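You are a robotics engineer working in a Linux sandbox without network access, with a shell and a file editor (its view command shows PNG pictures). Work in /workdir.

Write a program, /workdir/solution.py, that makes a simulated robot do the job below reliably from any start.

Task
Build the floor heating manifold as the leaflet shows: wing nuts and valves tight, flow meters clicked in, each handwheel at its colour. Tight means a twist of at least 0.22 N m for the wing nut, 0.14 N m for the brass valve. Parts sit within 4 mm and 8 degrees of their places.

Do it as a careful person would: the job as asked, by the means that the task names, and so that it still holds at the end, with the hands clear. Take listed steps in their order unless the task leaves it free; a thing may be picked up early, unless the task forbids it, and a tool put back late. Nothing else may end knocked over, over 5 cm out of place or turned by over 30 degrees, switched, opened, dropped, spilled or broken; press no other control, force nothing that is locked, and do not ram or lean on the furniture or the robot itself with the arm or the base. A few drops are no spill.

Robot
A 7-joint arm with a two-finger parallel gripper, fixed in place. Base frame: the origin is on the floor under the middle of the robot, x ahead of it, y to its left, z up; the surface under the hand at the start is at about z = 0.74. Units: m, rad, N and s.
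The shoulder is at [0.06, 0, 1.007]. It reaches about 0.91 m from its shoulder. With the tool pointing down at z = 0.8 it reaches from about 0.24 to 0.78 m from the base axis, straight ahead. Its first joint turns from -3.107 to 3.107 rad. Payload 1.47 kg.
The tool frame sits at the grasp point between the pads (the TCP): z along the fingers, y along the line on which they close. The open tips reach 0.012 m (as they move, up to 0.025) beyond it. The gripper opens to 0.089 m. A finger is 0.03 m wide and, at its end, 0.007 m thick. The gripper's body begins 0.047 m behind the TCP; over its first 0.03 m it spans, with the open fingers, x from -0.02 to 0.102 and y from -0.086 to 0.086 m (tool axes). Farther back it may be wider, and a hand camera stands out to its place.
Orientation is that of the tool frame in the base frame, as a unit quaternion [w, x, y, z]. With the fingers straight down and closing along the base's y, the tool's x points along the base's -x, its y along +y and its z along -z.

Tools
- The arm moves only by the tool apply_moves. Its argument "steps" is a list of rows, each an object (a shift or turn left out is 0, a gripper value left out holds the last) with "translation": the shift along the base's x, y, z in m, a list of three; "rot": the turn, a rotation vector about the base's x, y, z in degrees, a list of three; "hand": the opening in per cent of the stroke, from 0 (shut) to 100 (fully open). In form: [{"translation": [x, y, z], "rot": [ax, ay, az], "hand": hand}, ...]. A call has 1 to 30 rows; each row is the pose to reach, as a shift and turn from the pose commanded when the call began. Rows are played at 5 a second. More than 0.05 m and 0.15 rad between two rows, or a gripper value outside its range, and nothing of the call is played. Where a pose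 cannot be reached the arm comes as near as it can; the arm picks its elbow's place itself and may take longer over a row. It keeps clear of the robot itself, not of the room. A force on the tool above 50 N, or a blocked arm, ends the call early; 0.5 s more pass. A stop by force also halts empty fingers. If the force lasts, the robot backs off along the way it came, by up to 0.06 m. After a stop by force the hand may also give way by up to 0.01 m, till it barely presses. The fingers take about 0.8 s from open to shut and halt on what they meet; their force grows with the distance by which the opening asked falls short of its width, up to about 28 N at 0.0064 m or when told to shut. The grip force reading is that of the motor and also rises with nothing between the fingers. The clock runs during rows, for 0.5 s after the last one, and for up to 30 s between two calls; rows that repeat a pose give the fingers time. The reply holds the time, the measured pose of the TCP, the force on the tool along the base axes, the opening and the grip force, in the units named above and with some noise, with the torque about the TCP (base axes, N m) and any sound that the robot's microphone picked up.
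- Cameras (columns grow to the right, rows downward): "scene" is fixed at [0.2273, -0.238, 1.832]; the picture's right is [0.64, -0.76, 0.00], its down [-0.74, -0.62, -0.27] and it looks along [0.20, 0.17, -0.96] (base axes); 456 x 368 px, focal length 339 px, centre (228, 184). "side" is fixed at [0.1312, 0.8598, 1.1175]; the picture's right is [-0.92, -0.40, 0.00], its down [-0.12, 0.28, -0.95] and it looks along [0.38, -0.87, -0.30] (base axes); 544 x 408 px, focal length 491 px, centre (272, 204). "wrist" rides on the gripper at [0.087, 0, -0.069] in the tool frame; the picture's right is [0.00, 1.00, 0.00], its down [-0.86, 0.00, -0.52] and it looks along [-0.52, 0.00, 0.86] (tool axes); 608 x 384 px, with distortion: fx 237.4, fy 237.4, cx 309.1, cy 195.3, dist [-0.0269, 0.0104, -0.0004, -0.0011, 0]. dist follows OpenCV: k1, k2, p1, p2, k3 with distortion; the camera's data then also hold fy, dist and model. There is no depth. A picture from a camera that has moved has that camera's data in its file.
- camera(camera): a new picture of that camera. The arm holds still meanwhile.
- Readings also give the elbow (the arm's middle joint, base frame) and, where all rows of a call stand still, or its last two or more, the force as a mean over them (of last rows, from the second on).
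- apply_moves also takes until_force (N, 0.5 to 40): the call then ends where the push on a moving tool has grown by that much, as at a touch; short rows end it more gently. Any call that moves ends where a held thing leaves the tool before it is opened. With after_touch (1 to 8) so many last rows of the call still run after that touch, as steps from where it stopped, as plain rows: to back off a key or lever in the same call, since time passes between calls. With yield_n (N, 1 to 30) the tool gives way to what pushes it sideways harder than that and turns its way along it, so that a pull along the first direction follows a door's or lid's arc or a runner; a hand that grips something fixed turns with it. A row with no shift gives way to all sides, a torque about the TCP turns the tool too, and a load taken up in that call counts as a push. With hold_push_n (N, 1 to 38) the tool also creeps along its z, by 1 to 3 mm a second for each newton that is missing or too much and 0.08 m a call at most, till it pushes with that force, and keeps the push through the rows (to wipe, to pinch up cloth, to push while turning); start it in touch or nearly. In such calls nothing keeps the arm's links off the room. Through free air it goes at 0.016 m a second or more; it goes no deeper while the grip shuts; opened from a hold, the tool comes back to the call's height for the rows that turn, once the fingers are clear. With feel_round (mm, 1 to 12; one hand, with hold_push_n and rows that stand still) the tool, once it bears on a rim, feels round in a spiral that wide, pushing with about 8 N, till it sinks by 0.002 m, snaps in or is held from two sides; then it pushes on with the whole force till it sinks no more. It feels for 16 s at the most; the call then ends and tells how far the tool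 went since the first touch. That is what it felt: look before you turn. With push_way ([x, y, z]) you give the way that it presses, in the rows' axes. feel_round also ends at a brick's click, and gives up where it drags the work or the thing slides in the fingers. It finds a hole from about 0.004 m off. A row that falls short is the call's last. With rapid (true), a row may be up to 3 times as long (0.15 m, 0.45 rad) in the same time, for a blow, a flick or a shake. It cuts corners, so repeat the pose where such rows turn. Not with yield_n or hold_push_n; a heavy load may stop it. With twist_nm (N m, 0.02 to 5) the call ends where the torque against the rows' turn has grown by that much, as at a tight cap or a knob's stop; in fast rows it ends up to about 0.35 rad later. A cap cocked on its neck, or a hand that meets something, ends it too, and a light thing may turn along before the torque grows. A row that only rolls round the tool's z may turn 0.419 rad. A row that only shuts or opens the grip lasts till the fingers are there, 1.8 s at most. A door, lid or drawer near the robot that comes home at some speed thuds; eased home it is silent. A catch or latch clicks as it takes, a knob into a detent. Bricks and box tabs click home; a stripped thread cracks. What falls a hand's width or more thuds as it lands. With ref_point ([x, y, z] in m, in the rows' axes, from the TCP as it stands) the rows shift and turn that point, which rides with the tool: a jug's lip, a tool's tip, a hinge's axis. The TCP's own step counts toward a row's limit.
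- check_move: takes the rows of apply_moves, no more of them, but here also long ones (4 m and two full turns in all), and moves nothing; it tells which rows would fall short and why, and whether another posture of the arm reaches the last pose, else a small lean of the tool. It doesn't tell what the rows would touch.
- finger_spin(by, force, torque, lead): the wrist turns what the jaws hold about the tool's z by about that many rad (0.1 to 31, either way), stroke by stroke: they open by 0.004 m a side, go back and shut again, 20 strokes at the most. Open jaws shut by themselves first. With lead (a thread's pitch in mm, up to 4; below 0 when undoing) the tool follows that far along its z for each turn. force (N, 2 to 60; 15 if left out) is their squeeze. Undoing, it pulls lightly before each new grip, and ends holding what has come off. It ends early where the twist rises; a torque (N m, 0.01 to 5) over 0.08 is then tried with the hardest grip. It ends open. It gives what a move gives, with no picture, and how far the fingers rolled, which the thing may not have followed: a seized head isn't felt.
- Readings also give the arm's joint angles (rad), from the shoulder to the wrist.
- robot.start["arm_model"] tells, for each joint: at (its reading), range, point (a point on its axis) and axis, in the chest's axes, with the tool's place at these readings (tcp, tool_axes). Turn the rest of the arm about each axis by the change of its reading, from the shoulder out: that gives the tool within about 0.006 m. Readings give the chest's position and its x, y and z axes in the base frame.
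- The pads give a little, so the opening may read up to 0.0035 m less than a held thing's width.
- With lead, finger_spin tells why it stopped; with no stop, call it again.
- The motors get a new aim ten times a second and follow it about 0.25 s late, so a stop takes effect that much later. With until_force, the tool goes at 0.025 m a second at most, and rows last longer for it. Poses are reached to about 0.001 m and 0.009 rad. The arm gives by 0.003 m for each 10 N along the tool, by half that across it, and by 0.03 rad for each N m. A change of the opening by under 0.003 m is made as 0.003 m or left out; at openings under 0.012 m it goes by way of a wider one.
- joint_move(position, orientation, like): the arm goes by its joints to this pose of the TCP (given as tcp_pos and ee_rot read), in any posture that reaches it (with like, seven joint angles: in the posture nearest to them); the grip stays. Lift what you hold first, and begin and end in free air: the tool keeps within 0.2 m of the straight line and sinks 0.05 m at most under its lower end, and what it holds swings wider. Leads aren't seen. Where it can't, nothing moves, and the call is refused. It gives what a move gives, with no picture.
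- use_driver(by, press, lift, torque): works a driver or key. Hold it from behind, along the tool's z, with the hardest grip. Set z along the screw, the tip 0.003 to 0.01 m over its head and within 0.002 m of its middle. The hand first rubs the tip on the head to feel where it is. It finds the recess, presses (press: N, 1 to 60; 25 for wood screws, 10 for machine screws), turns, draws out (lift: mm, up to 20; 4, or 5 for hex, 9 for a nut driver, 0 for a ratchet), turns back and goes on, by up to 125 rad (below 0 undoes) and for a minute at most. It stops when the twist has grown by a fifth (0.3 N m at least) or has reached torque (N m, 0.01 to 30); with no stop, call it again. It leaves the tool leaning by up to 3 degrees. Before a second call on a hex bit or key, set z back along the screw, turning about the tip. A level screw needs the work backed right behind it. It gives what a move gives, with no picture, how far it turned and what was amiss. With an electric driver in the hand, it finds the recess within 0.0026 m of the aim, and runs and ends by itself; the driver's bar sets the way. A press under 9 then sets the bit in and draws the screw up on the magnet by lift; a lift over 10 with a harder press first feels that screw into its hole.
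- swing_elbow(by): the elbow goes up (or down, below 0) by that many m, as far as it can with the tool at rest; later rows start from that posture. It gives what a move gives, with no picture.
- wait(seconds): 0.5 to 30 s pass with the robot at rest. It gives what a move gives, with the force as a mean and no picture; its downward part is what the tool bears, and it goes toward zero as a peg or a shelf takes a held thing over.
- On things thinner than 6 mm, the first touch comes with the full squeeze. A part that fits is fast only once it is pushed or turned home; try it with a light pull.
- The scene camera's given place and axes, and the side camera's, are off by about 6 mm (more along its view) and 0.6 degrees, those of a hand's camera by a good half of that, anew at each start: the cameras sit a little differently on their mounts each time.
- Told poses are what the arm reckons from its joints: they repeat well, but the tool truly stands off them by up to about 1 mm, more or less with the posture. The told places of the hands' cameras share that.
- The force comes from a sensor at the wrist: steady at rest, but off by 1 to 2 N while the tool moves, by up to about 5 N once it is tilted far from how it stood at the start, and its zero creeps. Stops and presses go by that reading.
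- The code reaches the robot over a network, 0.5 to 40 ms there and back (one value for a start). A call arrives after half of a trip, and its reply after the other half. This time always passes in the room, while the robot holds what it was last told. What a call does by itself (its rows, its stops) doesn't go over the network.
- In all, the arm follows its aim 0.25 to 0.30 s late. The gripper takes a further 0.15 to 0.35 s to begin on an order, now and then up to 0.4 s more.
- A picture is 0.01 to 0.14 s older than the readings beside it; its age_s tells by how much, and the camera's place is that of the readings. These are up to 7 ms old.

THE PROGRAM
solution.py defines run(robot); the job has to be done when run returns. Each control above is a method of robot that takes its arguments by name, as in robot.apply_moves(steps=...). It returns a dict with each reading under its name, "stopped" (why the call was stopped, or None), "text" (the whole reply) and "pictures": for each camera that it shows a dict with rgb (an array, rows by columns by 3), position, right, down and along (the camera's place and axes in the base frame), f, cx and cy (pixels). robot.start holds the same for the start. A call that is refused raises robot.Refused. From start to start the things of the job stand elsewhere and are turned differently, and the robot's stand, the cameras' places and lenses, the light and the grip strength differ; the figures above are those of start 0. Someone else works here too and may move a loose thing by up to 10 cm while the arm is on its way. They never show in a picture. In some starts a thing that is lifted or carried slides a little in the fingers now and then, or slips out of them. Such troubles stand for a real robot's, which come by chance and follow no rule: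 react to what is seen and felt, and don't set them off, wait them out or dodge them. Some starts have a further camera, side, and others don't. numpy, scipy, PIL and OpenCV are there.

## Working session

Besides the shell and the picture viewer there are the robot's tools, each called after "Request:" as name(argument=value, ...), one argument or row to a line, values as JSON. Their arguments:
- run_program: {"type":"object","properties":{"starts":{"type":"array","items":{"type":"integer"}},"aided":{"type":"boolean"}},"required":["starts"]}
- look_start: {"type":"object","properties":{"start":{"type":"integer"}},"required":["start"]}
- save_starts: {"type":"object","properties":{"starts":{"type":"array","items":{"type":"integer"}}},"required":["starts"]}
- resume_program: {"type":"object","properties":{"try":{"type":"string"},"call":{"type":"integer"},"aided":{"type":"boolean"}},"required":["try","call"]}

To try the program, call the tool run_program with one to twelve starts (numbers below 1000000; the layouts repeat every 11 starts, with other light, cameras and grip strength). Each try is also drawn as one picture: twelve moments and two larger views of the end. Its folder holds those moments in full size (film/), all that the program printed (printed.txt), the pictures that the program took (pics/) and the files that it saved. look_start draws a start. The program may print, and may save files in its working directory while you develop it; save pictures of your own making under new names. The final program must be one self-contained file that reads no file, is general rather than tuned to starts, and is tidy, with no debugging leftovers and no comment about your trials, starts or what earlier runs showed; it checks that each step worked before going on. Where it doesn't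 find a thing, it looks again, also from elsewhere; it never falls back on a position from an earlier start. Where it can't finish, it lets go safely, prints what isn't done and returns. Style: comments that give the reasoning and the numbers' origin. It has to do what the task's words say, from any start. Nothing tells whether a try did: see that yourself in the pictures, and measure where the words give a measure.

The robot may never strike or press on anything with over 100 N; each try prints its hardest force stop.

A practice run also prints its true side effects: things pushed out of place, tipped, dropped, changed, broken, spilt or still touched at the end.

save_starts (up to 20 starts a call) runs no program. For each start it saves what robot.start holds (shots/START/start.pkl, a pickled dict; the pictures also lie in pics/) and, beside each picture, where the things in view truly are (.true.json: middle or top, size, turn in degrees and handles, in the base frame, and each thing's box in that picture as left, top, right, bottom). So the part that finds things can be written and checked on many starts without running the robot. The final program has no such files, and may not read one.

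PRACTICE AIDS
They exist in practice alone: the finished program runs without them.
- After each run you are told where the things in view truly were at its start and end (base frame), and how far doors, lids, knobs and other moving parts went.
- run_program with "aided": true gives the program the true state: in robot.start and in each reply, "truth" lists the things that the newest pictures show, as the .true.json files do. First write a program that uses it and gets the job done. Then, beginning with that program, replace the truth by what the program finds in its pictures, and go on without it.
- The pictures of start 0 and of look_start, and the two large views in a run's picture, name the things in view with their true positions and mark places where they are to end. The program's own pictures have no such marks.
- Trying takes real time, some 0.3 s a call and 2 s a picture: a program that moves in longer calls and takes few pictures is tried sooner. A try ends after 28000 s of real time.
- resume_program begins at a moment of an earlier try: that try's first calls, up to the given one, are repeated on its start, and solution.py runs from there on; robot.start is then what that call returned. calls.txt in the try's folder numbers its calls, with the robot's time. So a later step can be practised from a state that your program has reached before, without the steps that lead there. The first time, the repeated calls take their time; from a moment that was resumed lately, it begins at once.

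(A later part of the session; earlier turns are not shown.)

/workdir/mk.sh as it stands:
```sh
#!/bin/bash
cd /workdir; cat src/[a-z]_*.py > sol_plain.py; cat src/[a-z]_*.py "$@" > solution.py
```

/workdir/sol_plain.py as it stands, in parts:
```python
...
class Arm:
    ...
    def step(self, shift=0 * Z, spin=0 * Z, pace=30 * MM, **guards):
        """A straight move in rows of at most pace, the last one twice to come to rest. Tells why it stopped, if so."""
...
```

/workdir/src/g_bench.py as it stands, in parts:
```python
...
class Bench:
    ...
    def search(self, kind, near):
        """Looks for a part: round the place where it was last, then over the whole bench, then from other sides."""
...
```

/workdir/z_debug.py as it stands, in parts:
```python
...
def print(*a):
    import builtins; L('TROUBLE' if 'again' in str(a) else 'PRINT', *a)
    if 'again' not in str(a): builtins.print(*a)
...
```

Request:
save_starts(
  starts=[300,301,302,303,304,305,306,307,308,309,310,311,312,313,314,315,316,317,318,319],
)

```text
shots/300: start.pkl, pics/000_scene.true.json, pics/000_wrist.true.json, pics/000_side.true.json
shots/301: start.pkl, pics/000_scene.true.json, pics/000_wrist.true.json, pics/000_side.true.json
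shots/302: start.pkl, pics/000_scene.true.json, pics/000_wrist.true.json, pics/000_side.true.json
shots/303: start.pkl, pics/000_scene.true.json, pics/000_wrist.true.json, pics/000_side.true.json
shots/304: start.pkl, pics/000_scene.true.json, pics/000_wrist.true.json, pics/000_side.true.json
shots/305: start.pkl, pics/000_scene.true.json, pics/000_wrist.true.json, pics/000_side.true.json
shots/306: start.pkl, pics/000_scene.true.json, pics/000_wrist.true.json, pics/000_side.true.json
shots/307: start.pkl, pics/000_scene.true.json, pics/000_wrist.true.json, pics/000_side.true.json
shots/308: start.pkl, pics/000_scene.true.json, pics/000_wrist.true.json, pics/000_side.true.json
shots/309: start.pkl, pics/000_scene.true.json, pics/000_wrist.true.json, pics/000_side.true.json
shots/310: start.pkl, pics/000_scene.true.json, pics/000_wrist.true.json, pics/000_side.true.json
shots/311: start.pkl, pics/000_scene.true.json, pics/000_wrist.true.json, pics/000_side.true.json
shots/312: start.pkl, pics/000_scene.true.json, pics/000_wrist.true.json, pics/000_side.true.json
shots/313: start.pkl, pics/000_scene.true.json, pics/000_wrist.true.json, pics/000_side.true.json
shots/314: start.pkl, pics/000_scene.true.json, pics/000_wrist.true.json, pics/000_side.true.json
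shots/315: start.pkl, pics/000_scene.true.json, pics/000_wrist.true.json, pics/000_side.true.json
shots/316: start.pkl, pics/000_scene.true.json, pics/000_wrist.true.json, pics/000_side.true.json
shots/317: start.pkl, pics/000_scene.true.json, pics/000_wrist.true.json, pics/000_side.true.json
shots/318: start.pkl, pics/000_scene.true.json, pics/000_wrist.true.json, pics/000_side.true.json
shots/319: start.pkl, pics/000_scene.true.json, pics/000_wrist.true.json, pics/000_side.true.json
```

```bash
cd /workdir; ls shots | tr '\n' ' '; ls shots/300 shots/300/pics
```

```text
0 1 10 113 119 120 2 3 300 301 302 303 304 305 306 307 308 309 310 311 312 313 314 315 316 317 318 319 4 5 6 7 8 9 shots/300:
pics
start.pkl

shots/300/pics:
000_scene.json
000_scene.png
000_scene.true.json
000_side.json
000_side.png
000_side.true.json
000_wrist.json
000_wrist.png
000_wrist.true.json
```

Request:
save_starts(
  starts=[320,321,322,323,324,325,326,327,328,329,330,331,332,333,334,335,336,337,338,339],
)

```text
shots/320: start.pkl, pics/000_scene.true.json, pics/000_wrist.true.json, pics/000_side.true.json
shots/321: start.pkl, pics/000_scene.true.json, pics/000_wrist.true.json, pics/000_side.true.json
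shots/322: start.pkl, pics/000_scene.true.json, pics/000_wrist.true.json, pics/000_side.true.json
shots/323: start.pkl, pics/000_scene.true.json, pics/000_wrist.true.json, pics/000_side.true.json
shots/324: start.pkl, pics/000_scene.true.json, pics/000_wrist.true.json, pics/000_side.true.json
shots/325: start.pkl, pics/000_scene.true.json, pics/000_wrist.true.json, pics/000_side.true.json
shots/326: start.pkl, pics/000_scene.true.json, pics/000_wrist.true.json, pics/000_side.true.json
shots/327: start.pkl, pics/000_scene.true.json, pics/000_wrist.true.json, pics/000_side.true.json
shots/328: start.pkl, pics/000_scene.true.json, pics/000_wrist.true.json, pics/000_side.true.json
shots/329: start.pkl, pics/000_scene.true.json, pics/000_wrist.true.json, pics/000_side.true.json
shots/330: start.pkl, pics/000_scene.true.json, pics/000_wrist.true.json, pics/000_side.true.json
shots/331: start.pkl, pics/000_scene.true.json, pics/000_wrist.true.json, pics/000_side.true.json
shots/332: start.pkl, pics/000_scene.true.json, pics/000_wrist.true.json, pics/000_side.true.json
shots/333: start.pkl, pics/000_scene.true.json, pics/000_wrist.true.json, pics/000_side.true.json
shots/334: start.pkl, pics/000_scene.true.json, pics/000_wrist.true.json, pics/000_side.true.json
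shots/335: start.pkl, pics/000_scene.true.json, pics/000_wrist.true.json, pics/000_side.true.json
shots/336: start.pkl, pics/000_scene.true.json, pics/000_wrist.true.json, pics/000_side.true.json
shots/337: start.pkl, pics/000_scene.true.json, pics/000_wrist.true.json, pics/000_side.true.json
shots/338: start.pkl, pics/000_scene.true.json, pics/000_wrist.true.json, pics/000_side.true.json
shots/339: start.pkl, pics/000_scene.true.json, pics/000_wrist.true.json, pics/000_side.true.json
```

Request:
save_starts(
  starts=[340,341,342,343,344,345,346,347,348,349,350,351,352,353,354,355,356,357,358,359],
)

```text
shots/340: start.pkl, pics/000_scene.true.json, pics/000_wrist.true.json, pics/000_side.true.json
shots/341: start.pkl, pics/000_scene.true.json, pics/000_wrist.true.json, pics/000_side.true.json
shots/342: start.pkl, pics/000_scene.true.json, pics/000_wrist.true.json, pics/000_side.true.json
shots/343: start.pkl, pics/000_scene.true.json, pics/000_wrist.true.json, pics/000_side.true.json
shots/344: start.pkl, pics/000_scene.true.json, pics/000_wrist.true.json, pics/000_side.true.json
shots/345: start.pkl, pics/000_scene.true.json, pics/000_wrist.true.json, pics/000_side.true.json
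shots/346: start.pkl, pics/000_scene.true.json, pics/000_wrist.true.json, pics/000_side.true.json
shots/347: start.pkl, pics/000_scene.true.json, pics/000_wrist.true.json, pics/000_side.true.json
shots/348: start.pkl, pics/000_scene.true.json, pics/000_wrist.true.json, pics/000_side.true.json
shots/349: start.pkl, pics/000_scene.true.json, pics/000_wrist.true.json, pics/000_side.true.json
shots/350: start.pkl, pics/000_scene.true.json, pics/000_wrist.true.json, pics/000_side.true.json
shots/351: start.pkl, pics/000_scene.true.json, pics/000_wrist.true.json, pics/000_side.true.json
shots/352: start.pkl, pics/000_scene.true.json, pics/000_wrist.true.json, pics/000_side.true.json
shots/353: start.pkl, pics/000_scene.true.json, pics/000_wrist.true.json, pics/000_side.true.json
shots/354: start.pkl, pics/000_scene.true.json, pics/000_wrist.true.json, pics/000_side.true.json
shots/355: start.pkl, pics/000_scene.true.json, pics/000_wrist.true.json, pics/000_side.true.json
shots/356: start.pkl, pics/000_scene.true.json, pics/000_wrist.true.json, pics/000_side.true.json
shots/357: start.pkl, pics/000_scene.true.json, pics/000_wrist.true.json, pics/000_side.true.json
shots/358: start.pkl, pics/000_scene.true.json, pics/000_wrist.true.json, pics/000_side.true.json
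shots/359: start.pkl, pics/000_scene.true.json, pics/000_wrist.true.json, pics/000_side.true.json
```

Request:
save_starts(
  starts=[360,361,362,363,364,365,366,367,368,369,370,371,372,373,374,375,376,377,378,379],
)

```text
shots/360: start.pkl, pics/000_scene.true.json, pics/000_wrist.true.json, pics/000_side.true.json
shots/361: start.pkl, pics/000_scene.true.json, pics/000_wrist.true.json, pics/000_side.true.json
shots/362: start.pkl, pics/000_scene.true.json, pics/000_wrist.true.json, pics/000_side.true.json
shots/363: start.pkl, pics/000_scene.true.json, pics/000_wrist.true.json, pics/000_side.true.json
shots/364: start.pkl, pics/000_scene.true.json, pics/000_wrist.true.json, pics/000_side.true.json
shots/365: start.pkl, pics/000_scene.true.json, pics/000_wrist.true.json, pics/000_side.true.json
shots/366: start.pkl, pics/000_scene.true.json, pics/000_wrist.true.json, pics/000_side.true.json
shots/367: start.pkl, pics/000_scene.true.json, pics/000_wrist.true.json, pics/000_side.true.json
shots/368: start.pkl, pics/000_scene.true.json, pics/000_wrist.true.json, pics/000_side.true.json
shots/369: start.pkl, pics/000_scene.true.json, pics/000_wrist.true.json, pics/000_side.true.json
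shots/370: start.pkl, pics/000_scene.true.json, pics/000_wrist.true.json, pics/000_side.true.json
shots/371: start.pkl, pics/000_scene.true.json, pics/000_wrist.true.json, pics/000_side.true.json
shots/372: start.pkl, pics/000_scene.true.json, pics/000_wrist.true.json, pics/000_side.true.json
shots/373: start.pkl, pics/000_scene.true.json, pics/000_wrist.true.json, pics/000_side.true.json
shots/374: start.pkl, pics/000_scene.true.json, pics/000_wrist.true.json, pics/000_side.true.json
shots/375: start.pkl, pics/000_scene.true.json, pics/000_wrist.true.json, pics/000_side.true.json
shots/376: start.pkl, pics/000_scene.true.json, pics/000_wrist.true.json, pics/000_side.true.json
shots/377: start.pkl, pics/000_scene.true.json, pics/000_wrist.true.json, pics/000_side.true.json
shots/378: start.pkl, pics/000_scene.true.json, pics/000_wrist.true.json, pics/000_side.true.json
shots/379: start.pkl, pics/000_scene.true.json, pics/000_wrist.true.json, pics/000_side.true.json
```

Request:
save_starts(
  starts=[380,381,382,383,384,385,386,387,388,389,390,391,392,393,394,395,396,397,398,399],
)

```text
shots/380: start.pkl, pics/000_scene.true.json, pics/000_wrist.true.json, pics/000_side.true.json
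shots/381: start.pkl, pics/000_scene.true.json, pics/000_wrist.true.json, pics/000_side.true.json
shots/382: start.pkl, pics/000_scene.true.json, pics/000_wrist.true.json, pics/000_side.true.json
shots/383: start.pkl, pics/000_scene.true.json, pics/000_wrist.true.json, pics/000_side.true.json
shots/384: start.pkl, pics/000_scene.true.json, pics/000_wrist.true.json, pics/000_side.true.json
shots/385: start.pkl, pics/000_scene.true.json, pics/000_wrist.true.json, pics/000_side.true.json
shots/386: start.pkl, pics/000_scene.true.json, pics/000_wrist.true.json, pics/000_side.true.json
shots/387: start.pkl, pics/000_scene.true.json, pics/000_wrist.true.json, pics/000_side.true.json
shots/388: start.pkl, pics/000_scene.true.json, pics/000_wrist.true.json, pics/000_side.true.json
shots/389: start.pkl, pics/000_scene.true.json, pics/000_wrist.true.json, pics/000_side.true.json
shots/390: start.pkl, pics/000_scene.true.json, pics/000_wrist.true.json, pics/000_side.true.json
shots/391: start.pkl, pics/000_scene.true.json, pics/000_wrist.true.json, pics/000_side.true.json
shots/392: start.pkl, pics/000_scene.true.json, pics/000_wrist.true.json, pics/000_side.true.json
shots/393: start.pkl, pics/000_scene.true.json, pics/000_wrist.true.json, pics/000_side.true.json
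shots/394: start.pkl, pics/000_scene.true.json, pics/000_wrist.true.json, pics/000_side.true.json
shots/395: start.pkl, pics/000_scene.true.json, pics/000_wrist.true.json, pics/000_side.true.json
shots/396: start.pkl, pics/000_scene.true.json, pics/000_wrist.true.json, pics/000_side.true.json
shots/397: start.pkl, pics/000_scene.true.json, pics/000_wrist.true.json, pics/000_side.true.json
shots/398: start.pkl, pics/000_scene.true.json, pics/000_wrist.true.json, pics/000_side.true.json
shots/399: start.pkl, pics/000_scene.true.json, pics/000_wrist.true.json, pics/000_side.true.json
```

```bash
cd /workdir && cat > t25.py <<'EOF'
import glob,cv2,numpy as np,re
rows={}
for f in sorted(glob.glob('runs/*/pics/000_wrist.png'))+sorted(glob.glob('shots/3??/pics/000_wrist.png')):
    n=int(re.search(r'(\d+)/pics',f)[1])
    if n<100 or n in rows: continue
    im=cv2.imread(f)[...,::-1].astype('f4'); g=im.mean(2)
    # sharpness: steepest slope over the step of the finger edges
    s=g[230:340]; gx=np.abs(cv2.Sobel(s,cv2.CV_32F,1,0,scale=1/8)); step=cv2.dilate(s,np.ones((1,9)))-cv2.erode(s,np.ones((1,9)))
    k=(step>70)&(gx>=cv2.dilate(gx,np.ones((1,9))))
    sharp=np.median(gx[k]/step[k])
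    res=g-cv2.GaussianBlur(g,(0,0),1); flat=cv2.blur(np.abs(cv2.Laplacian(cv2.GaussianBlur(g,(0,0),2),cv2.CV_32F)),(15,15))<0.15
    noise=res[flat&(g>60)].std()
    L=np.log(im+8); a,b=L[...,0]-L[...,1],L[...,2]-L[...,1]
    t=(a>0.1)&(a<0.35)&(b<-0.05)&(b>-0.35)&(g>60)
    rows[n]=(sharp,noise,np.median(a[t]),np.median(b[t]),np.median(g[t]),(im.max(2)>250).mean())
N=np.array(list(rows)); A=np.array(list(rows.values()))
for i,name in enumerate(['sharp','noise','r-g','b-g','light','clip']):
    o=np.argsort(A[:,i]); print(name,'low',' '.join('%d:%.3g'%(N[j],A[j,i]) for j in o[:8]),'| med %.3g | high'%np.median(A[:,i]),' '.join('%d:%.3g'%(N[j],A[j,i]) for j in o[-8:]))
print(206,np.round(rows[206],3))
EOF
python t25.py
```

```text
sharp low 312:0.262 351:0.27 168:0.27 180:0.271 200:0.271 348:0.272 199:0.279 164:0.28 | med 0.354 | high 130:0.412 163:0.413 354:0.414 372:0.416 317:0.418 139:0.427 370:0.43 353:0.435
noise low 326:0.433 196:0.444 105:0.451 164:0.456 194:0.46 113:0.46 108:0.467 140:0.481 | med 0.923 | high 152:1.66 161:1.67 342:1.67 380:1.68 131:1.69 316:1.7 335:1.7 151:1.73
r-g low 390:0.108 398:0.112 124:0.114 396:0.116 308:0.117 362:0.119 107:0.121 345:0.125 | med 0.179 | high 141:0.231 314:0.232 339:0.233 331:0.24 369:0.241 328:0.241 206:0.243 161:0.249
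b-g low 314:-0.318 360:-0.31 323:-0.298 328:-0.298 149:-0.297 173:-0.294 140:-0.294 369:-0.29 | med -0.233 | high 308:-0.171 169:-0.169 379:-0.167 309:-0.163 109:-0.161 302:-0.16 145:-0.133 364:-0.132
light low 371:70 341:87.7 396:90.3 390:94.3 334:95 303:96.3 173:96.7 123:96.7 | med 117 | high 149:147 207:147 158:149 111:150 103:150 143:151 343:151 313:170
clip low 121:0 127:0 123:0 138:0 300:0 302:0 312:0 188:0 | med 0.000752 | high 180:0.0849 143:0.0899 197:0.0957 111:0.12 313:0.137 149:0.157 158:0.159 340:0.171
206 [ 2.91000e-01  5.41000e-01  2.43000e-01 -2.56000e-01  1.18667e+02
  1.00000e-03]
```

```bash
cd /workdir && cp -r src src_bak_039 && ./mk.sh z_debug.py
```

```text
(no output)
```

Request:
run_program(
  starts=[206,207,312,371,313,340,390,364,314,328,351,341],
)

```text
start 206: the program ran to its end; ended at 1547 s after 963 calls; force stops 2, the hardest at 50 N; side effects: none; picture: runs/044_start206/film.png
truly, at the start (base frame, m): blue return bar middle [0.167, 0.536, 0.762], turned 56.0 degrees; red supply bar middle [0.125, 0.723, 0.762], turned 54.0 degrees; clamp strap middle [0.182, 0.328, 0.747], turned -110.0 degrees; clamp strap middle [0.302, 0.2, 0.747], turned -121.0 degrees; yellow handwheel middle [0.607, 0.09, 0.751], turned 66.0 degrees; green handwheel middle [0.445, 0.169, 0.751], turned -51.0 degrees; orange handwheel middle [0.611, -0.011, 0.751], turned -11.0 degrees; purple handwheel middle [0.51, 0.083, 0.751], turned 18.0 degrees; wing nut middle [0.402, 0.134, 0.748], turned 109.0 degrees; wing nut middle [0.44, 0.041, 0.748], turned -90.0 degrees; brass valve middle [0.492, 0.223, 0.751], turned 144.0 degrees; flow meter middle [0.61, 0.312, 0.758], turned 35.0 degrees; brass valve middle [0.543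, 0.165, 0.751], turned 23.0 degrees; flow meter middle [0.61, 0.252, 0.777], turned -45.0 degrees; brass valve middle [0.606, 0.172, 0.768], turned -45.0 degrees; flow meter middle [0.693, 0.286, 0.752], turned -96.0 degrees
truly, at the end (base frame, m): blue return bar middle [0.296, 0.366, 0.794], turned -45.0 degrees; red supply bar middle [0.37, 0.44, 0.794], turned -45.0 degrees; clamp strap middle [0.431, 0.312, 0.807], turned 135.0 degrees; clamp strap middle [0.255, 0.489, 0.807], turned -45.0 degrees; yellow handwheel middle [0.252, 0.417, 0.847], turned 129.0 degrees; green handwheel middle [0.288, 0.381, 0.847], turned -35.0 degrees; orange handwheel middle [0.323, 0.346, 0.847], turned 46.0 degrees; purple handwheel middle [0.358, 0.311, 0.847], turned 59.0 degrees; wing nut middle [0.255, 0.488, 0.825], turned -14.0 degrees; wing nut middle [0.431, 0.311, 0.824], turned -139.0 degrees; brass valve middle [0.323, 0.346, 0.829], turned -65.0 degrees; flow meter middle [0.361, 0.455, 0.839], turned -43.0 degrees; brass valve middle [0.359, 0.311, 0.829], turned -65.0 degrees; flow meter middle [0.326, 0.491, 0.839], turned -14.0 degrees; brass valve middle [0.252, 0.417, 0.829], turned 133.0 degrees; flow meter middle [0.432, 0.385, 0.839], turned -75.0 degrees
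The manifold is complete.
end t=1547 calls 961 cpu 100

start 207: the program ran to its end; ended at 1477 s after 934 calls; force stops 0; side effects: none; picture: runs/044_start207/film.png
truly, at the start (base frame, m): blue return bar middle [0.097, 0.666, 0.762], turned 41.0 degrees; red supply bar middle [0.058, 0.809, 0.762], turned -119.0 degrees; clamp strap middle [0.124, 0.441, 0.747], turned 52.0 degrees; clamp strap middle [0.268, 0.3, 0.747], turned 37.0 degrees; yellow handwheel middle [0.48, 0.179, 0.751], turned -67.0 degrees; green handwheel middle [0.403, 0.322, 0.751], turned -157.0 degrees; orange handwheel middle [0.575, 0.162, 0.751], turned 102.0 degrees; purple handwheel middle [0.385, 0.258, 0.751], turned -54.0 degrees; wing nut middle [0.348, 0.204, 0.748], turned -11.0 degrees; wing nut middle [0.403, 0.175, 0.748], turned -151.0 degrees; brass valve middle [0.467, 0.31, 0.751], turned -31.0 degrees; flow meter middle [0.496, 0.551, 0.752], turned 175.0 degrees; brass valve middle [0.532, 0.316, 0.768], turned -45.0 degrees; flow meter middle [0.632, 0.421, 0.752], turned -150.0 degrees; brass valve middle [0.513, 0.264, 0.751], turned 45.0 degrees; flow meter middle [0.613, 0.32, 0.777], turned -45.0 degrees
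truly, at the end (base frame, m): blue return bar middle [0.262, 0.47, 0.794], turned -45.0 degrees; red supply bar middle [0.335, 0.544, 0.794], turned -45.0 degrees; clamp strap middle [0.219, 0.593, 0.807], turned -45.0 degrees; clamp strap middle [0.397, 0.417, 0.807], turned -45.0 degrees; yellow handwheel middle [0.219, 0.522, 0.847], turned -17.0 degrees; green handwheel middle [0.254, 0.486, 0.847], turned -39.0 degrees; orange handwheel middle [0.289, 0.451, 0.847], turned 139.0 degrees; purple handwheel middle [0.325, 0.415, 0.847], turned -46.0 degrees; wing nut middle [0.396, 0.417, 0.825], turned -37.0 degrees; wing nut middle [0.219, 0.594, 0.825], turned -56.0 degrees; brass valve middle [0.289, 0.451, 0.829], turned -123.0 degrees; flow meter middle [0.397, 0.489, 0.839], turned -8.0 degrees; brass valve middle [0.218, 0.521, 0.829], turned 104.0 degrees; flow meter middle [0.362, 0.524, 0.839], turned -36.0 degrees; brass valve middle [0.324, 0.415, 0.829], turned -22.0 degrees; flow meter middle [0.292, 0.595, 0.839], turned -19.0 degrees
The manifold is complete.
end t=1477 calls 931 cpu 111

start 312: the program ran to its end; ended at 1754 s after 1046 calls; force stops 0; side effects: none; picture: runs/044_start312/film.png
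truly, at the start (base frame, m): blue return bar middle [0.261, 0.505, 0.762], turned 38.0 degrees; red supply bar middle [0.185, 0.618, 0.762], turned -125.0 degrees; clamp strap middle [0.186, 0.295, 0.747], turned 53.0 degrees; clamp strap middle [0.321, 0.159, 0.747], turned -118.0 degrees; yellow handwheel middle [0.55, 0.024, 0.751], turned -50.0 degrees; green handwheel middle [0.493, 0.14, 0.751], turned 89.0 degrees; orange handwheel middle [0.58, -0.072, 0.751], turned 15.0 degrees; purple handwheel middle [0.532, 0.078, 0.751], turned -47.0 degrees; wing nut middle [0.485, 0.036, 0.748], turned 59.0 degrees; wing nut middle [0.529, -0.035, 0.748], turned 76.0 degrees; brass valve middle [0.573, 0.154, 0.751], turned 47.0 degrees; flow meter middle [0.619, 0.361, 0.752], turned 153.0 degrees; brass valve middle [0.636, 0.09, 0.751], turned -154.0 degrees; flow meter middle [0.681, 0.182, 0.777], turned -45.0 degrees; brass valve middle [0.664, 0.048, 0.751], turned 2.0 degrees; flow meter middle [0.719, 0.144, 0.777], turned -45.0 degrees
truly, at the end (base frame, m): blue return bar middle [0.367, 0.295, 0.794], turned -45.0 degrees; red supply bar middle [0.441, 0.368, 0.794], turned -45.0 degrees; clamp strap middle [0.501, 0.241, 0.807], turned -45.0 degrees; clamp strap middle [0.326, 0.418, 0.807], turned -46.0 degrees; yellow handwheel middle [0.323, 0.347, 0.847], turned 9.0 degrees; green handwheel middle [0.358, 0.311, 0.847], turned -90.0 degrees; orange handwheel middle [0.393, 0.276, 0.847], turned 63.0 degrees; purple handwheel middle [0.429, 0.24, 0.847], turned -25.0 degrees; wing nut middle [0.502, 0.24, 0.825], turned 152.0 degrees; wing nut middle [0.325, 0.417, 0.825], turned 124.0 degrees; brass valve middle [0.323, 0.346, 0.829],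 turned -6.0 degrees; flow meter middle [0.468, 0.349, 0.839], turned -78.0 degrees; brass valve middle [0.393, 0.275, 0.829], turned 35.0 degrees; flow meter middle [0.397, 0.419, 0.839], turned -18.0 degrees; brass valve middle [0.358, 0.311, 0.829], turned -21.0 degrees; flow meter middle [0.433, 0.384, 0.839], turned -16.0 degrees
The manifold is complete.
end t=1754 calls 1043 cpu 169

start 371: the program ran to its end; ended at 1607 s after 992 calls; force stops 2, the hardest at 50 N; side effects: none; picture: runs/044_start371/film.png
truly, at the start (base frame, m): blue return bar middle [0.167, 0.536, 0.762], turned 56.0 degrees; red supply bar middle [0.125, 0.723, 0.762], turned 54.0 degrees; clamp strap middle [0.182, 0.328, 0.747], turned -110.0 degrees; clamp strap middle [0.302, 0.2, 0.747], turned -121.0 degrees; yellow handwheel middle [0.607, 0.09, 0.751], turned 66.0 degrees; green handwheel middle [0.445, 0.169, 0.751], turned -51.0 degrees; orange handwheel middle [0.611, -0.011, 0.751], turned -11.0 degrees; purple handwheel middle [0.51, 0.083, 0.751], turned 18.0 degrees; wing nut middle [0.402, 0.134, 0.748], turned 109.0 degrees; wing nut middle [0.44, 0.041, 0.748], turned -90.0 degrees; brass valve middle [0.492, 0.223, 0.751], turned 144.0 degrees; flow meter middle [0.61, 0.312, 0.758], turned 35.0 degrees; brass valve middle [0.543, 0.165, 0.751], turned 23.0 degrees; flow meter middle [0.61, 0.252, 0.777], turned -45.0 degrees; brass valve middle [0.606, 0.172, 0.768], turned -45.0 degrees; flow meter middle [0.693, 0.286, 0.752], turned -96.0 degrees
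truly, at the end (base frame, m): blue return bar middle [0.297, 0.365, 0.794], turned -45.0 degrees; red supply bar middle [0.371, 0.438, 0.794], turned -45.0 degrees; clamp strap middle [0.255, 0.489, 0.807], turned -45.0 degrees; clamp strap middle [0.432, 0.312, 0.807], turned 135.0 degrees; yellow handwheel middle [0.254, 0.417, 0.847], turned 112.0 degrees; green handwheel middle [0.289, 0.381, 0.847], turned -23.0 degrees; orange handwheel middle [0.324, 0.346, 0.847], turned 51.0 degrees; purple handwheel middle [0.36, 0.31, 0.847], turned 55.0 degrees; wing nut middle [0.255, 0.488, 0.825], turned -25.0 degrees; wing nut middle [0.431, 0.311, 0.825], turned -64.0 degrees; brass valve middle [0.289, 0.381, 0.829], turned -79.0 degrees; flow meter middle [0.433, 0.383, 0.839], turned -38.0 degrees; brass valve middle [0.36, 0.31, 0.829], turned -65.0 degrees; flow meter middle [0.327, 0.489, 0.839], turned 2.0 degrees; brass valve middle [0.254, 0.416, 0.829], turned 89.0 degrees; flow meter middle [0.398, 0.419, 0.839], turned -75.0 degrees
The manifold is complete.
end t=1608 calls 989 cpu 108

start 313: the program ran to its end; ended at 1767 s after 1100 calls; force stops 1, the hardest at 50 N; side effects: none; picture: runs/044_start313/film.png
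truly, at the start (base frame, m): blue return bar middle [0.285, 0.652, 0.762], turned 44.0 degrees; red supply bar middle [0.275, 0.801, 0.762], turned -126.0 degrees; clamp strap middle [0.221, 0.485, 0.747], turned -42.0 degrees; clamp strap middle [0.436, 0.224, 0.747], turned 39.0 degrees; yellow handwheel middle [0.586, 0.118, 0.751], turned -39.0 degrees; green handwheel middle [0.572, 0.191, 0.751], turned 149.0 degrees; orange handwheel middle [0.66, -0.01, 0.751], turned 15.0 degrees; purple handwheel middle [0.627, 0.16, 0.751], turned -150.0 degrees; wing nut middle [0.538, 0.138, 0.748], turned 34.0 degrees; wing nut middle [0.536, 0.049, 0.748], turned 88.0 degrees; brass valve middle [0.606, 0.237, 0.751], turned 44.0 degrees; flow meter middle [0.667, 0.364, 0.752], turned -175.0 degrees; brass valve middle [0.674, 0.245, 0.768], turned -45.0 degrees; flow meter middle [0.716, 0.288, 0.777], turned -45.0 degrees; brass valve middle [0.698, 0.137, 0.751], turned 51.0 degrees; flow meter middle [0.754, 0.25, 0.777], turned -45.0 degrees
truly, at the end (base frame, m): blue return bar middle [0.402, 0.402, 0.794], turned -45.0 degrees; red supply bar middle [0.478, 0.474, 0.794], turned -45.0 degrees; clamp strap middle [0.537, 0.348, 0.807], turned 135.0 degrees; clamp strap middle [0.361, 0.524, 0.807], turned 135.0 degrees; yellow handwheel middle [0.358, 0.453, 0.847], turned 8.0 degrees; green handwheel middle [0.394, 0.418, 0.847], turned -176.0 degrees; orange handwheel middle [0.429, 0.382, 0.847], turned 72.0 degrees; purple handwheel middle [0.465, 0.347, 0.847], turned -120.0 degrees; wing nut middle [0.537, 0.346, 0.825], turned 79.0 degrees; wing nut middle [0.361, 0.523, 0.825], turned -39.0 degrees; brass valve middle [0.429, 0.382, 0.829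], turned 49.0 degrees; flow meter middle [0.54, 0.418, 0.839], turned 14.0 degrees; brass valve middle [0.358, 0.453, 0.829], turned 136.0 degrees; flow meter middle [0.434, 0.524, 0.839], turned -16.0 degrees; brass valve middle [0.394, 0.417, 0.829], turned 30.0 degrees; flow meter middle [0.469, 0.489, 0.839], turned 84.0 degrees
The manifold is complete.
end t=1767 calls 1098 cpu 146

start 340: the program ran to its end; ended at 1870 s after 1183 calls; force stops 0; side effects: none; picture: runs/044_start340/film.png
truly, at the start (base frame, m): blue return bar middle [0.17, 0.548, 0.762], turned -143.0 degrees; red supply bar middle [0.061, 0.702, 0.762], turned 22.0 degrees; clamp strap middle [0.169, 0.343, 0.747], turned -153.0 degrees; clamp strap middle [0.303, 0.174, 0.747], turned 15.0 degrees; yellow handwheel middle [0.498, 0.046, 0.751], turned -119.0 degrees; green handwheel middle [0.434, 0.221, 0.751], turned -141.0 degrees; orange handwheel middle [0.591, -0.045, 0.751], turned -119.0 degrees; purple handwheel middle [0.516, 0.158, 0.751], turned -35.0 degrees; wing nut middle [0.474, 0.109, 0.748], turned -38.0 degrees; wing nut middle [0.406, 0.081, 0.748], turned -27.0 degrees; brass valve middle [0.525, 0.245, 0.768], turned -43.0 degrees; flow meter middle [0.561, 0.403, 0.752], turned -88.0 degrees; brass valve middle [0.564, 0.208, 0.768], turned -43.0 degrees; flow meter middle [0.655, 0.265, 0.752], turned 7.0 degrees; brass valve middle [0.603, 0.171, 0.768], turned -43.0 degrees; flow meter middle [0.762, 0.253, 0.752], turned 109.0 degrees
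truly, at the end (base frame, m): blue return bar middle [0.298, 0.364, 0.794], turned -45.0 degrees; red supply bar middle [0.37, 0.439, 0.794], turned -45.0 degrees; clamp strap middle [0.255, 0.488, 0.807], turned 135.0 degrees; clamp strap middle [0.432, 0.311, 0.807], turned -45.0 degrees; yellow handwheel middle [0.253, 0.415, 0.847], turned -56.0 degrees; green handwheel middle [0.289, 0.38, 0.847], turned -41.0 degrees; orange handwheel middle [0.325, 0.345, 0.847], turned -63.0 degrees; purple handwheel middle [0.361, 0.309, 0.847], turned -1.0 degrees; wing nut middle [0.431, 0.311, 0.825], turned -86.0 degrees; wing nut middle [0.255, 0.488, 0.825], turned 128.0 degrees; brass valve middle [0.254, 0.415, 0.829], turned 115.0 degrees; flow meter middle [0.326, 0.49, 0.839], turned -45.0 degrees; brass valve middle [0.289, 0.38, 0.829], turned -124.0 degrees; flow meter middle [0.362, 0.455, 0.839], turned -78.0 degrees; brass valve middle [0.325, 0.344, 0.829], turned 67.0 degrees; flow meter middle [0.432, 0.384, 0.839], turned -84.0 degrees
The manifold is complete.
end t=1870 calls 1179 cpu 123

start 390: the program ran to its end; ended at 1722 s after 1054 calls; force stops 0; side effects: none; picture: runs/044_start390/film.png
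truly, at the start (base frame, m): blue return bar middle [0.285, 0.652, 0.762], turned 44.0 degrees; red supply bar middle [0.275, 0.801, 0.762], turned -126.0 degrees; clamp strap middle [0.221, 0.485, 0.747], turned -42.0 degrees; clamp strap middle [0.436, 0.224, 0.747], turned 39.0 degrees; yellow handwheel middle [0.586, 0.118, 0.751], turned -39.0 degrees; green handwheel middle [0.572, 0.191, 0.751], turned 149.0 degrees; orange handwheel middle [0.66, -0.01, 0.751], turned 15.0 degrees; purple handwheel middle [0.627, 0.16, 0.751], turned -150.0 degrees; wing nut middle [0.538, 0.138, 0.748], turned 34.0 degrees; wing nut middle [0.536, 0.049, 0.748], turned 88.0 degrees; brass valve middle [0.606, 0.237, 0.751], turned 44.0 degrees; flow meter middle [0.667, 0.364, 0.752], turned -175.0 degrees; brass valve middle [0.674, 0.245, 0.768], turned -45.0 degrees; flow meter middle [0.716, 0.288, 0.777], turned -45.0 degrees; brass valve middle [0.698, 0.137, 0.751], turned 51.0 degrees; flow meter middle [0.754, 0.25, 0.777], turned -45.0 degrees
truly, at the end (base frame, m): blue return bar middle [0.403, 0.4, 0.794], turned -45.0 degrees; red supply bar middle [0.476, 0.475, 0.794], turned -45.0 degrees; clamp strap middle [0.537, 0.346, 0.807], turned -45.0 degrees; clamp strap middle [0.36, 0.523, 0.807], turned 135.0 degrees; yellow handwheel middle [0.359, 0.451, 0.847], turned 14.0 degrees; green handwheel middle [0.395, 0.416, 0.847], turned -173.0 degrees; orange handwheel middle [0.43, 0.381, 0.847], turned 56.0 degrees; purple handwheel middle [0.465, 0.345, 0.847], turned -129.0 degrees; wing nut middle [0.537, 0.346, 0.825], turned -45.0 degrees; wing nut middle [0.361, 0.523, 0.825], turned -41.0 degrees; brass valve middle [0.43, 0.38, 0.829],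 turned -64.0 degrees; flow meter middle [0.538, 0.42, 0.839], turned -105.0 degrees; brass valve middle [0.359, 0.451, 0.829], turned 105.0 degrees; flow meter middle [0.432, 0.526, 0.839], turned -16.0 degrees; brass valve middle [0.395, 0.416, 0.829], turned -65.0 degrees; flow meter middle [0.467, 0.49, 0.839], turned 86.0 degrees
The manifold is complete.
end t=1722 calls 1052 cpu 154

start 364: the program ran to its end; ended at 1707 s after 1033 calls; force stops 3, the hardest at 50 N; side effects: none; picture: runs/044_start364/film.png
truly, at the start (base frame, m): blue return bar middle [0.17, 0.593, 0.762], turned 51.0 degrees; red supply bar middle [0.031, 0.766, 0.762], turned -143.0 degrees; clamp strap middle [0.125, 0.365, 0.747], turned 82.0 degrees; clamp strap middle [0.287, 0.224, 0.747], turned 27.0 degrees; yellow handwheel middle [0.447, 0.09, 0.751], turned 125.0 degrees; green handwheel middle [0.374, 0.234, 0.751], turned -154.0 degrees; orange handwheel middle [0.556, 0.116, 0.751], turned 76.0 degrees; purple handwheel middle [0.409, 0.147, 0.751], turned -20.0 degrees; wing nut middle [0.357, 0.098, 0.748], turned -109.0 degrees; wing nut middle [0.398, 0.056, 0.748], turned 141.0 degrees; brass valve middle [0.42, 0.275, 0.751], turned 103.0 degrees; flow meter middle [0.499, 0.472, 0.752], turned 4.0 degrees; brass valve middle [0.532, 0.245, 0.768], turned -45.0 degrees; flow meter middle [0.663, 0.317, 0.752], turned -12.0 degrees; brass valve middle [0.571, 0.207, 0.768], turned -45.0 degrees; flow meter middle [0.613, 0.25, 0.777], turned -45.0 degrees
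truly, at the end (base frame, m): blue return bar middle [0.261, 0.401, 0.794], turned -45.0 degrees; red supply bar middle [0.335, 0.474, 0.794], turned -45.0 degrees; clamp strap middle [0.396, 0.346, 0.807], turned 135.0 degrees; clamp strap middle [0.22, 0.523, 0.807], turned -48.0 degrees; yellow handwheel middle [0.218, 0.452, 0.847], turned -175.0 degrees; green handwheel middle [0.253, 0.417, 0.847], turned 51.0 degrees; orange handwheel middle [0.288, 0.382, 0.847], turned 131.0 degrees; purple handwheel middle [0.324, 0.346, 0.847], turned 15.0 degrees; wing nut middle [0.396, 0.346, 0.825], turned 130.0 degrees; wing nut middle [0.219, 0.523, 0.825], turned -8.0 degrees; brass valve middle [0.324, 0.346, 0.829], turned 67.0 degrees; flow meter middle [0.327, 0.49, 0.839], turned -44.0 degrees; brass valve middle [0.253, 0.417, 0.829], turned -3.0 degrees; flow meter middle [0.362, 0.454, 0.839], turned -25.0 degrees; brass valve middle [0.218, 0.452, 0.829], turned 33.0 degrees; flow meter middle [0.292, 0.525, 0.839], turned -12.0 degrees
The manifold is complete.
end t=1707 calls 1031 cpu 131

start 314: the program ran to its end; ended at 1647 s after 1021 calls; force stops 0; side effects: none; picture: runs/044_start314/film.png
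truly, at the start (base frame, m): blue return bar middle [0.229, 0.619, 0.762], turned 44.0 degrees; red supply bar middle [0.083, 0.652, 0.762], turned 44.0 degrees; clamp strap middle [0.163, 0.371, 0.747], turned -157.0 degrees; clamp strap middle [0.338, 0.21, 0.747], turned -143.0 degrees; yellow handwheel middle [0.516, -0.012, 0.751], turned 92.0 degrees; green handwheel middle [0.438, 0.141, 0.751], turned -75.0 degrees; orange handwheel middle [0.558, 0.068, 0.751], turned -142.0 degrees; purple handwheel middle [0.532, 0.156, 0.751], turned -59.0 degrees; wing nut middle [0.333, 0.108, 0.748], turned -170.0 degrees; wing nut middle [0.464, 0.065, 0.748], turned 91.0 degrees; brass valve middle [0.497, 0.194, 0.751], turned 135.0 degrees; flow meter middle [0.555, 0.417, 0.752], turned -113.0 degrees; brass valve middle [0.603, 0.175, 0.768], turned -45.0 degrees; flow meter middle [0.646, 0.217, 0.777], turned -45.0 degrees; brass valve middle [0.602, 0.106, 0.751], turned 171.0 degrees; flow meter middle [0.646, 0.301, 0.752], turned -124.0 degrees
truly, at the end (base frame, m): blue return bar middle [0.333, 0.329, 0.794], turned -45.0 degrees; red supply bar middle [0.406, 0.403, 0.794], turned -45.0 degrees; clamp strap middle [0.291, 0.453, 0.807], turned 136.0 degrees; clamp strap middle [0.467, 0.275, 0.807], turned -45.0 degrees; yellow handwheel middle [0.29, 0.38, 0.847], turned 145.0 degrees; green handwheel middle [0.325, 0.345, 0.847], turned 25.0 degrees; orange handwheel middle [0.36, 0.31, 0.847], turned -99.0 degrees; purple handwheel middle [0.396, 0.274, 0.847], turned -41.0 degrees; wing nut middle [0.467, 0.276, 0.825], turned 71.0 degrees; wing nut middle [0.29, 0.453, 0.825], turned -43.0 degrees; brass valve middle [0.325, 0.345,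 0.829], turned -5.0 degrees; flow meter middle [0.398, 0.419, 0.839], turned -26.0 degrees; brass valve middle [0.29, 0.38, 0.829], turned 87.0 degrees; flow meter middle [0.362, 0.454, 0.839], turned 4.0 degrees; brass valve middle [0.395, 0.274, 0.829], turned -24.0 degrees; flow meter middle [0.433, 0.383, 0.839], turned -16.0 degrees
The manifold is complete.
end t=1647 calls 1017 cpu 125

start 328: the program ran to its end; ended at 1696 s after 1033 calls; force stops 2, the hardest at 50 N; side effects: none; picture: runs/044_start328/film.png
truly, at the start (base frame, m): blue return bar middle [0.097, 0.666, 0.762], turned 41.0 degrees; red supply bar middle [0.058, 0.809, 0.762], turned -119.0 degrees; clamp strap middle [0.124, 0.441, 0.747], turned 52.0 degrees; clamp strap middle [0.268, 0.3, 0.747], turned 37.0 degrees; yellow handwheel middle [0.48, 0.179, 0.751], turned -67.0 degrees; green handwheel middle [0.403, 0.322, 0.751], turned -157.0 degrees; orange handwheel middle [0.575, 0.162, 0.751], turned 102.0 degrees; purple handwheel middle [0.385, 0.258, 0.751], turned -54.0 degrees; wing nut middle [0.348, 0.204, 0.748], turned -11.0 degrees; wing nut middle [0.403, 0.175, 0.748], turned -151.0 degrees; brass valve middle [0.467, 0.31, 0.751], turned -31.0 degrees; flow meter middle [0.496, 0.551, 0.752], turned 175.0 degrees; brass valve middle [0.532, 0.316, 0.768], turned -45.0 degrees; flow meter middle [0.632, 0.421, 0.752], turned -150.0 degrees; brass valve middle [0.513, 0.264, 0.751], turned 45.0 degrees; flow meter middle [0.613, 0.32, 0.777], turned -45.0 degrees
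truly, at the end (base frame, m): blue return bar middle [0.261, 0.472, 0.794], turned -45.0 degrees; red supply bar middle [0.336, 0.544, 0.794], turned -45.0 degrees; clamp strap middle [0.219, 0.594, 0.807], turned -45.0 degrees; clamp strap middle [0.396, 0.418, 0.807], turned -45.0 degrees; yellow handwheel middle [0.217, 0.523, 0.847], turned -30.0 degrees; green handwheel middle [0.253, 0.488, 0.847], turned -57.0 degrees; orange handwheel middle [0.288, 0.452, 0.847], turned 138.0 degrees; purple handwheel middle [0.323, 0.417, 0.847], turned -30.0 degrees; wing nut middle [0.219, 0.594, 0.825], turned -7.0 degrees; wing nut middle [0.396, 0.417, 0.825], turned 56.0 degrees; brass valve middle [0.288, 0.452, 0.829], turned -86.0 degrees; flow meter middle [0.398, 0.489, 0.839], turned -65.0 degrees; brass valve middle [0.217, 0.523, 0.829], turned 115.0 degrees; flow meter middle [0.363, 0.525, 0.839], turned -58.0 degrees; brass valve middle [0.323, 0.417, 0.829], turned 55.0 degrees; flow meter middle [0.292, 0.595, 0.839], turned -10.0 degrees
The manifold is complete.
end t=1696 calls 1030 cpu 136

start 351: the program ran to its end; ended at 1885 s after 1213 calls; force stops 0; side effects: none; picture: runs/044_start351/film.png
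truly, at the start (base frame, m): blue return bar middle [0.17, 0.548, 0.762], turned -143.0 degrees; red supply bar middle [0.061, 0.702, 0.762], turned 22.0 degrees; clamp strap middle [0.169, 0.343, 0.747], turned -153.0 degrees; clamp strap middle [0.303, 0.174, 0.747], turned 15.0 degrees; yellow handwheel middle [0.498, 0.046, 0.751], turned -119.0 degrees; green handwheel middle [0.434, 0.221, 0.751], turned -141.0 degrees; orange handwheel middle [0.591, -0.045, 0.751], turned -119.0 degrees; purple handwheel middle [0.516, 0.158, 0.751], turned -35.0 degrees; wing nut middle [0.474, 0.109, 0.748], turned -38.0 degrees; wing nut middle [0.406, 0.081, 0.748], turned -27.0 degrees; brass valve middle [0.525, 0.245, 0.768], turned -43.0 degrees; flow meter middle [0.561, 0.403, 0.752], turned -88.0 degrees; brass valve middle [0.564, 0.208, 0.768], turned -43.0 degrees; flow meter middle [0.655, 0.265, 0.752], turned 7.0 degrees; brass valve middle [0.603, 0.171, 0.768], turned -43.0 degrees; flow meter middle [0.762, 0.253, 0.752], turned 109.0 degrees
truly, at the end (base frame, m): blue return bar middle [0.298, 0.364, 0.794], turned -45.0 degrees; red supply bar middle [0.372, 0.437, 0.794], turned -45.0 degrees; clamp strap middle [0.255, 0.487, 0.807], turned 135.0 degrees; clamp strap middle [0.432, 0.311, 0.807], turned -45.0 degrees; yellow handwheel middle [0.255, 0.415, 0.847], turned -56.0 degrees; green handwheel middle [0.29, 0.379, 0.847], turned 54.0 degrees; orange handwheel middle [0.325, 0.344, 0.847], turned 23.0 degrees; purple handwheel middle [0.361, 0.309, 0.847], turned 6.0 degrees; wing nut middle [0.431, 0.311, 0.825], turned -135.0 degrees; wing nut middle [0.255, 0.488, 0.825], turned 140.0 degrees; brass valve middle [0.254, 0.414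, 0.829], turned 115.0 degrees; flow meter middle [0.328, 0.488, 0.839], turned -45.0 degrees; brass valve middle [0.29, 0.379, 0.829], turned 113.0 degrees; flow meter middle [0.363, 0.453, 0.839], turned -119.0 degrees; brass valve middle [0.325, 0.344, 0.829], turned 77.0 degrees; flow meter middle [0.434, 0.382, 0.839], turned -100.0 degrees
The manifold is complete.
end t=1885 calls 1210 cpu 146

start 341: the program ran to its end; ended at 1584 s after 1033 calls; force stops 2, the hardest at 50 N; side effects: none; picture: runs/044_start341/film.png
truly, at the start (base frame, m): blue return bar middle [0.506, 0.29, 0.762], turned 3.0 degrees; red supply bar middle [0.475, 0.394, 0.762], turned -7.0 degrees; clamp strap middle [0.284, 0.1, 0.747], turned -15.0 degrees; clamp strap middle [0.265, -0.299, 0.747], turned -165.0 degrees; yellow handwheel middle [0.432, -0.374, 0.751], turned -159.0 degrees; green handwheel middle [0.344, -0.171, 0.751], turned -70.0 degrees; orange handwheel middle [0.364, -0.453, 0.751], turned -133.0 degrees; purple handwheel middle [0.418, -0.239, 0.751], turned 17.0 degrees; wing nut middle [0.331, -0.078, 0.748], turned -165.0 degrees; wing nut middle [0.347, -0.299, 0.748], turned -7.0 degrees; brass valve middle [0.462, -0.194, 0.751], turned 147.0 degrees; flow meter middle [0.641, -0.147, 0.752], turned -41.0 degrees; brass valve middle [0.5, -0.257, 0.768], turned -90.0 degrees; flow meter middle [0.56, -0.257, 0.777], turned -90.0 degrees; brass valve middle [0.5, -0.311, 0.768], turned -90.0 degrees; flow meter middle [0.74, -0.225, 0.752], turned -7.0 degrees
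truly, at the end (base frame, m): blue return bar middle [0.418, 0.048, 0.794], turned -90.0 degrees; red supply bar middle [0.522, 0.049, 0.794], turned -90.0 degrees; clamp strap middle [0.474, -0.084, 0.807], turned -90.0 degrees; clamp strap middle [0.475, 0.166, 0.807], turned -90.0 degrees; yellow handwheel middle [0.423, 0.115, 0.847], turned -95.0 degrees; green handwheel middle [0.423, 0.065, 0.847], turned -32.0 degrees; orange handwheel middle [0.423, 0.015, 0.847], turned -74.0 degrees; purple handwheel middle [0.423, -0.034, 0.847], turned 38.0 degrees; wing nut middle [0.475, -0.085, 0.825], turned 69.0 degrees; wing nut middle [0.475, 0.165, 0.825], turned 72.0 degrees; brass valve middle [0.423, -0.035, 0.829], turned 110.0 degrees; flow meter middle [0.527, 0.016, 0.839], turned 100.0 degrees; brass valve middle [0.423, 0.065, 0.829], turned 70.0 degrees; flow meter middle [0.527, 0.116, 0.839], turned -41.0 degrees; brass valve middle [0.423, 0.115, 0.829], turned 54.0 degrees; flow meter middle [0.527, -0.034, 0.839], turned 107.0 degrees
The manifold is complete.
end t=1584 calls 1027 cpu 111
```

```bash
cd /workdir; md5sum solution.py; for r in runs/044_*; do echo "== $r"; grep -E "TROUBLE|REFUSED" $r/log.txt | grep -v "^[a-z_]* TROUBLE" | cut -c1-130; grep -E "^confirm.*False|^update missing \{'" $r/log.txt | cut -c1-110; done; echo; grep -E "strap" runs/044_start207/log.txt | grep -v "^update" | cut -c1-120
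```

```text
7ecb8378c86031e49aad9be063208725  solution.py
== runs/044_start206
   REFUSED joint_move it found no way there; nothing moved
   REFUSED joint_move it found no way there; nothing moved
== runs/044_start207
   REFUSED joint_move it found no way there; nothing moved
TROUBLE meter: it is not in the fingers as it should be; looking again
TROUBLE meter: stopped in row 5: the held thing left the tool; the commanded pose is now the measured one; looking again
   REFUSED joint_move it found no way there; nothing moved
   REFUSED joint_move it found no way there; nothing moved
== runs/044_start312
   REFUSED joint_move it found no way there; nothing moved
   REFUSED joint_move it found no way there; nothing moved
   REFUSED joint_move it found no way there; nothing moved
== runs/044_start313
   REFUSED joint_move it found no way there; nothing moved
   REFUSED joint_move it found no way there; nothing moved
== runs/044_start314
   REFUSED joint_move it found no way there; nothing moved
   REFUSED joint_move it found no way there; nothing moved
   REFUSED joint_move it found no way there; nothing moved
   REFUSED joint_move it found no way there; nothing moved
== runs/044_start328
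TROUBLE blue bar: stopped in row 6: the held thing left the tool; the commanded pose is now the measured one; looking again
TROUBLE blue bar: stopped in row 6: the force on the tool changed by as much as was asked; the commanded pose now lies on the row'
   REFUSED joint_move it found no way there; nothing moved
TROUBLE nut: it is not where it was; looking again
   REFUSED joint_move it found no way there; nothing moved
   REFUSED joint_move it found no way there; nothing moved
TROUBLE valve: stopped in row 5: the held thing left the tool; the commanded pose is now the measured one; looking again
confirm nut [524.0 -85.4 10.5] tilt 0 False score 0.01 seen 1.00 (0.1s)
== runs/044_start340
   REFUSED joint_move it found no way there; nothing moved
   REFUSED joint_move it found no way there; nothing moved
   REFUSED joint_move it found no way there; nothing moved
   REFUSED joint_move it found no way there; nothing moved
== runs/044_start341
   REFUSED joint_move it found no way there; nothing moved
   REFUSED joint_move it found no way there; nothing moved
   REFUSED joint_move it found no way there; nothing moved
   REFUSED joint_move it found no way there; nothing moved
   REFUSED joint_move it found no way there; nothing moved
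   REFUSED joint_move it found no way there; nothing moved
== runs/044_start351
   REFUSED joint_move it found no way there; nothing moved
TROUBLE nut: it is not in the fingers as it should be; looking again
   REFUSED joint_move it found no way there; nothing moved
   REFUSED joint_move it found no way there; nothing moved
== runs/044_start364
   REFUSED joint_move it found no way there; nothing moved
   REFUSED joint_move it found no way there; nothing moved
TROUBLE orange wheel: it is not where it was; looking again
confirm orange wheel [400.2 -48.0 11.0] tilt 0 False score 0.02 seen 1.00 (0.1s)
== runs/044_start371
TROUBLE strap: it is not in the fingers as it should be; looking again
   REFUSED joint_move it found no way there; nothing moved
   REFUSED joint_move it found no way there; nothing moved
   REFUSED joint_move it found no way there; nothing moved
== runs/044_start390
TROUBLE nut: it is not in the fingers as it should be; looking again
   REFUSED joint_move it found no way there; nothing moved
   REFUSED joint_move it found no way there; nothing moved

best strap [-84.0 -174.9 7.0] tilt 0 cost 0.1 w 22.0 open 36.0 build (0.1s)
confirm strap [-84.1 -175.3 7.0] tilt 0 True score 0.99 seen 1.00 (0.5s)
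best strap [-84.1 -175.3 7.0] tilt 0 cost 0.1 w 22.0 open 36.0 build (0.0s)
confirm strap [-124.5 -1.0 66.0] tilt 0 True score 0.77 seen 0.62 (0.5s)
install DONE strap [-124.5 -1.0 66.0] tilt 0 t=148 (1.4s)
best strap [117.4 -173.0 7.0] tilt 0 cost 0.2 w 22.0 open 36.0 build (0.0s)
confirm strap [118.1 -173.3 7.0] tilt 0 True score 0.96 seen 1.00 (0.5s)
best strap [118.1 -173.3 7.0] tilt 0 cost 0.2 w 22.0 open 36.0 build (0.0s)
confirm strap [125.5 0.5 66.0] tilt 0 True score 0.76 seen 0.62 (0.5s)
install DONE strap [125.5 0.5 66.0] tilt 0 t=176 (1.4s)
```

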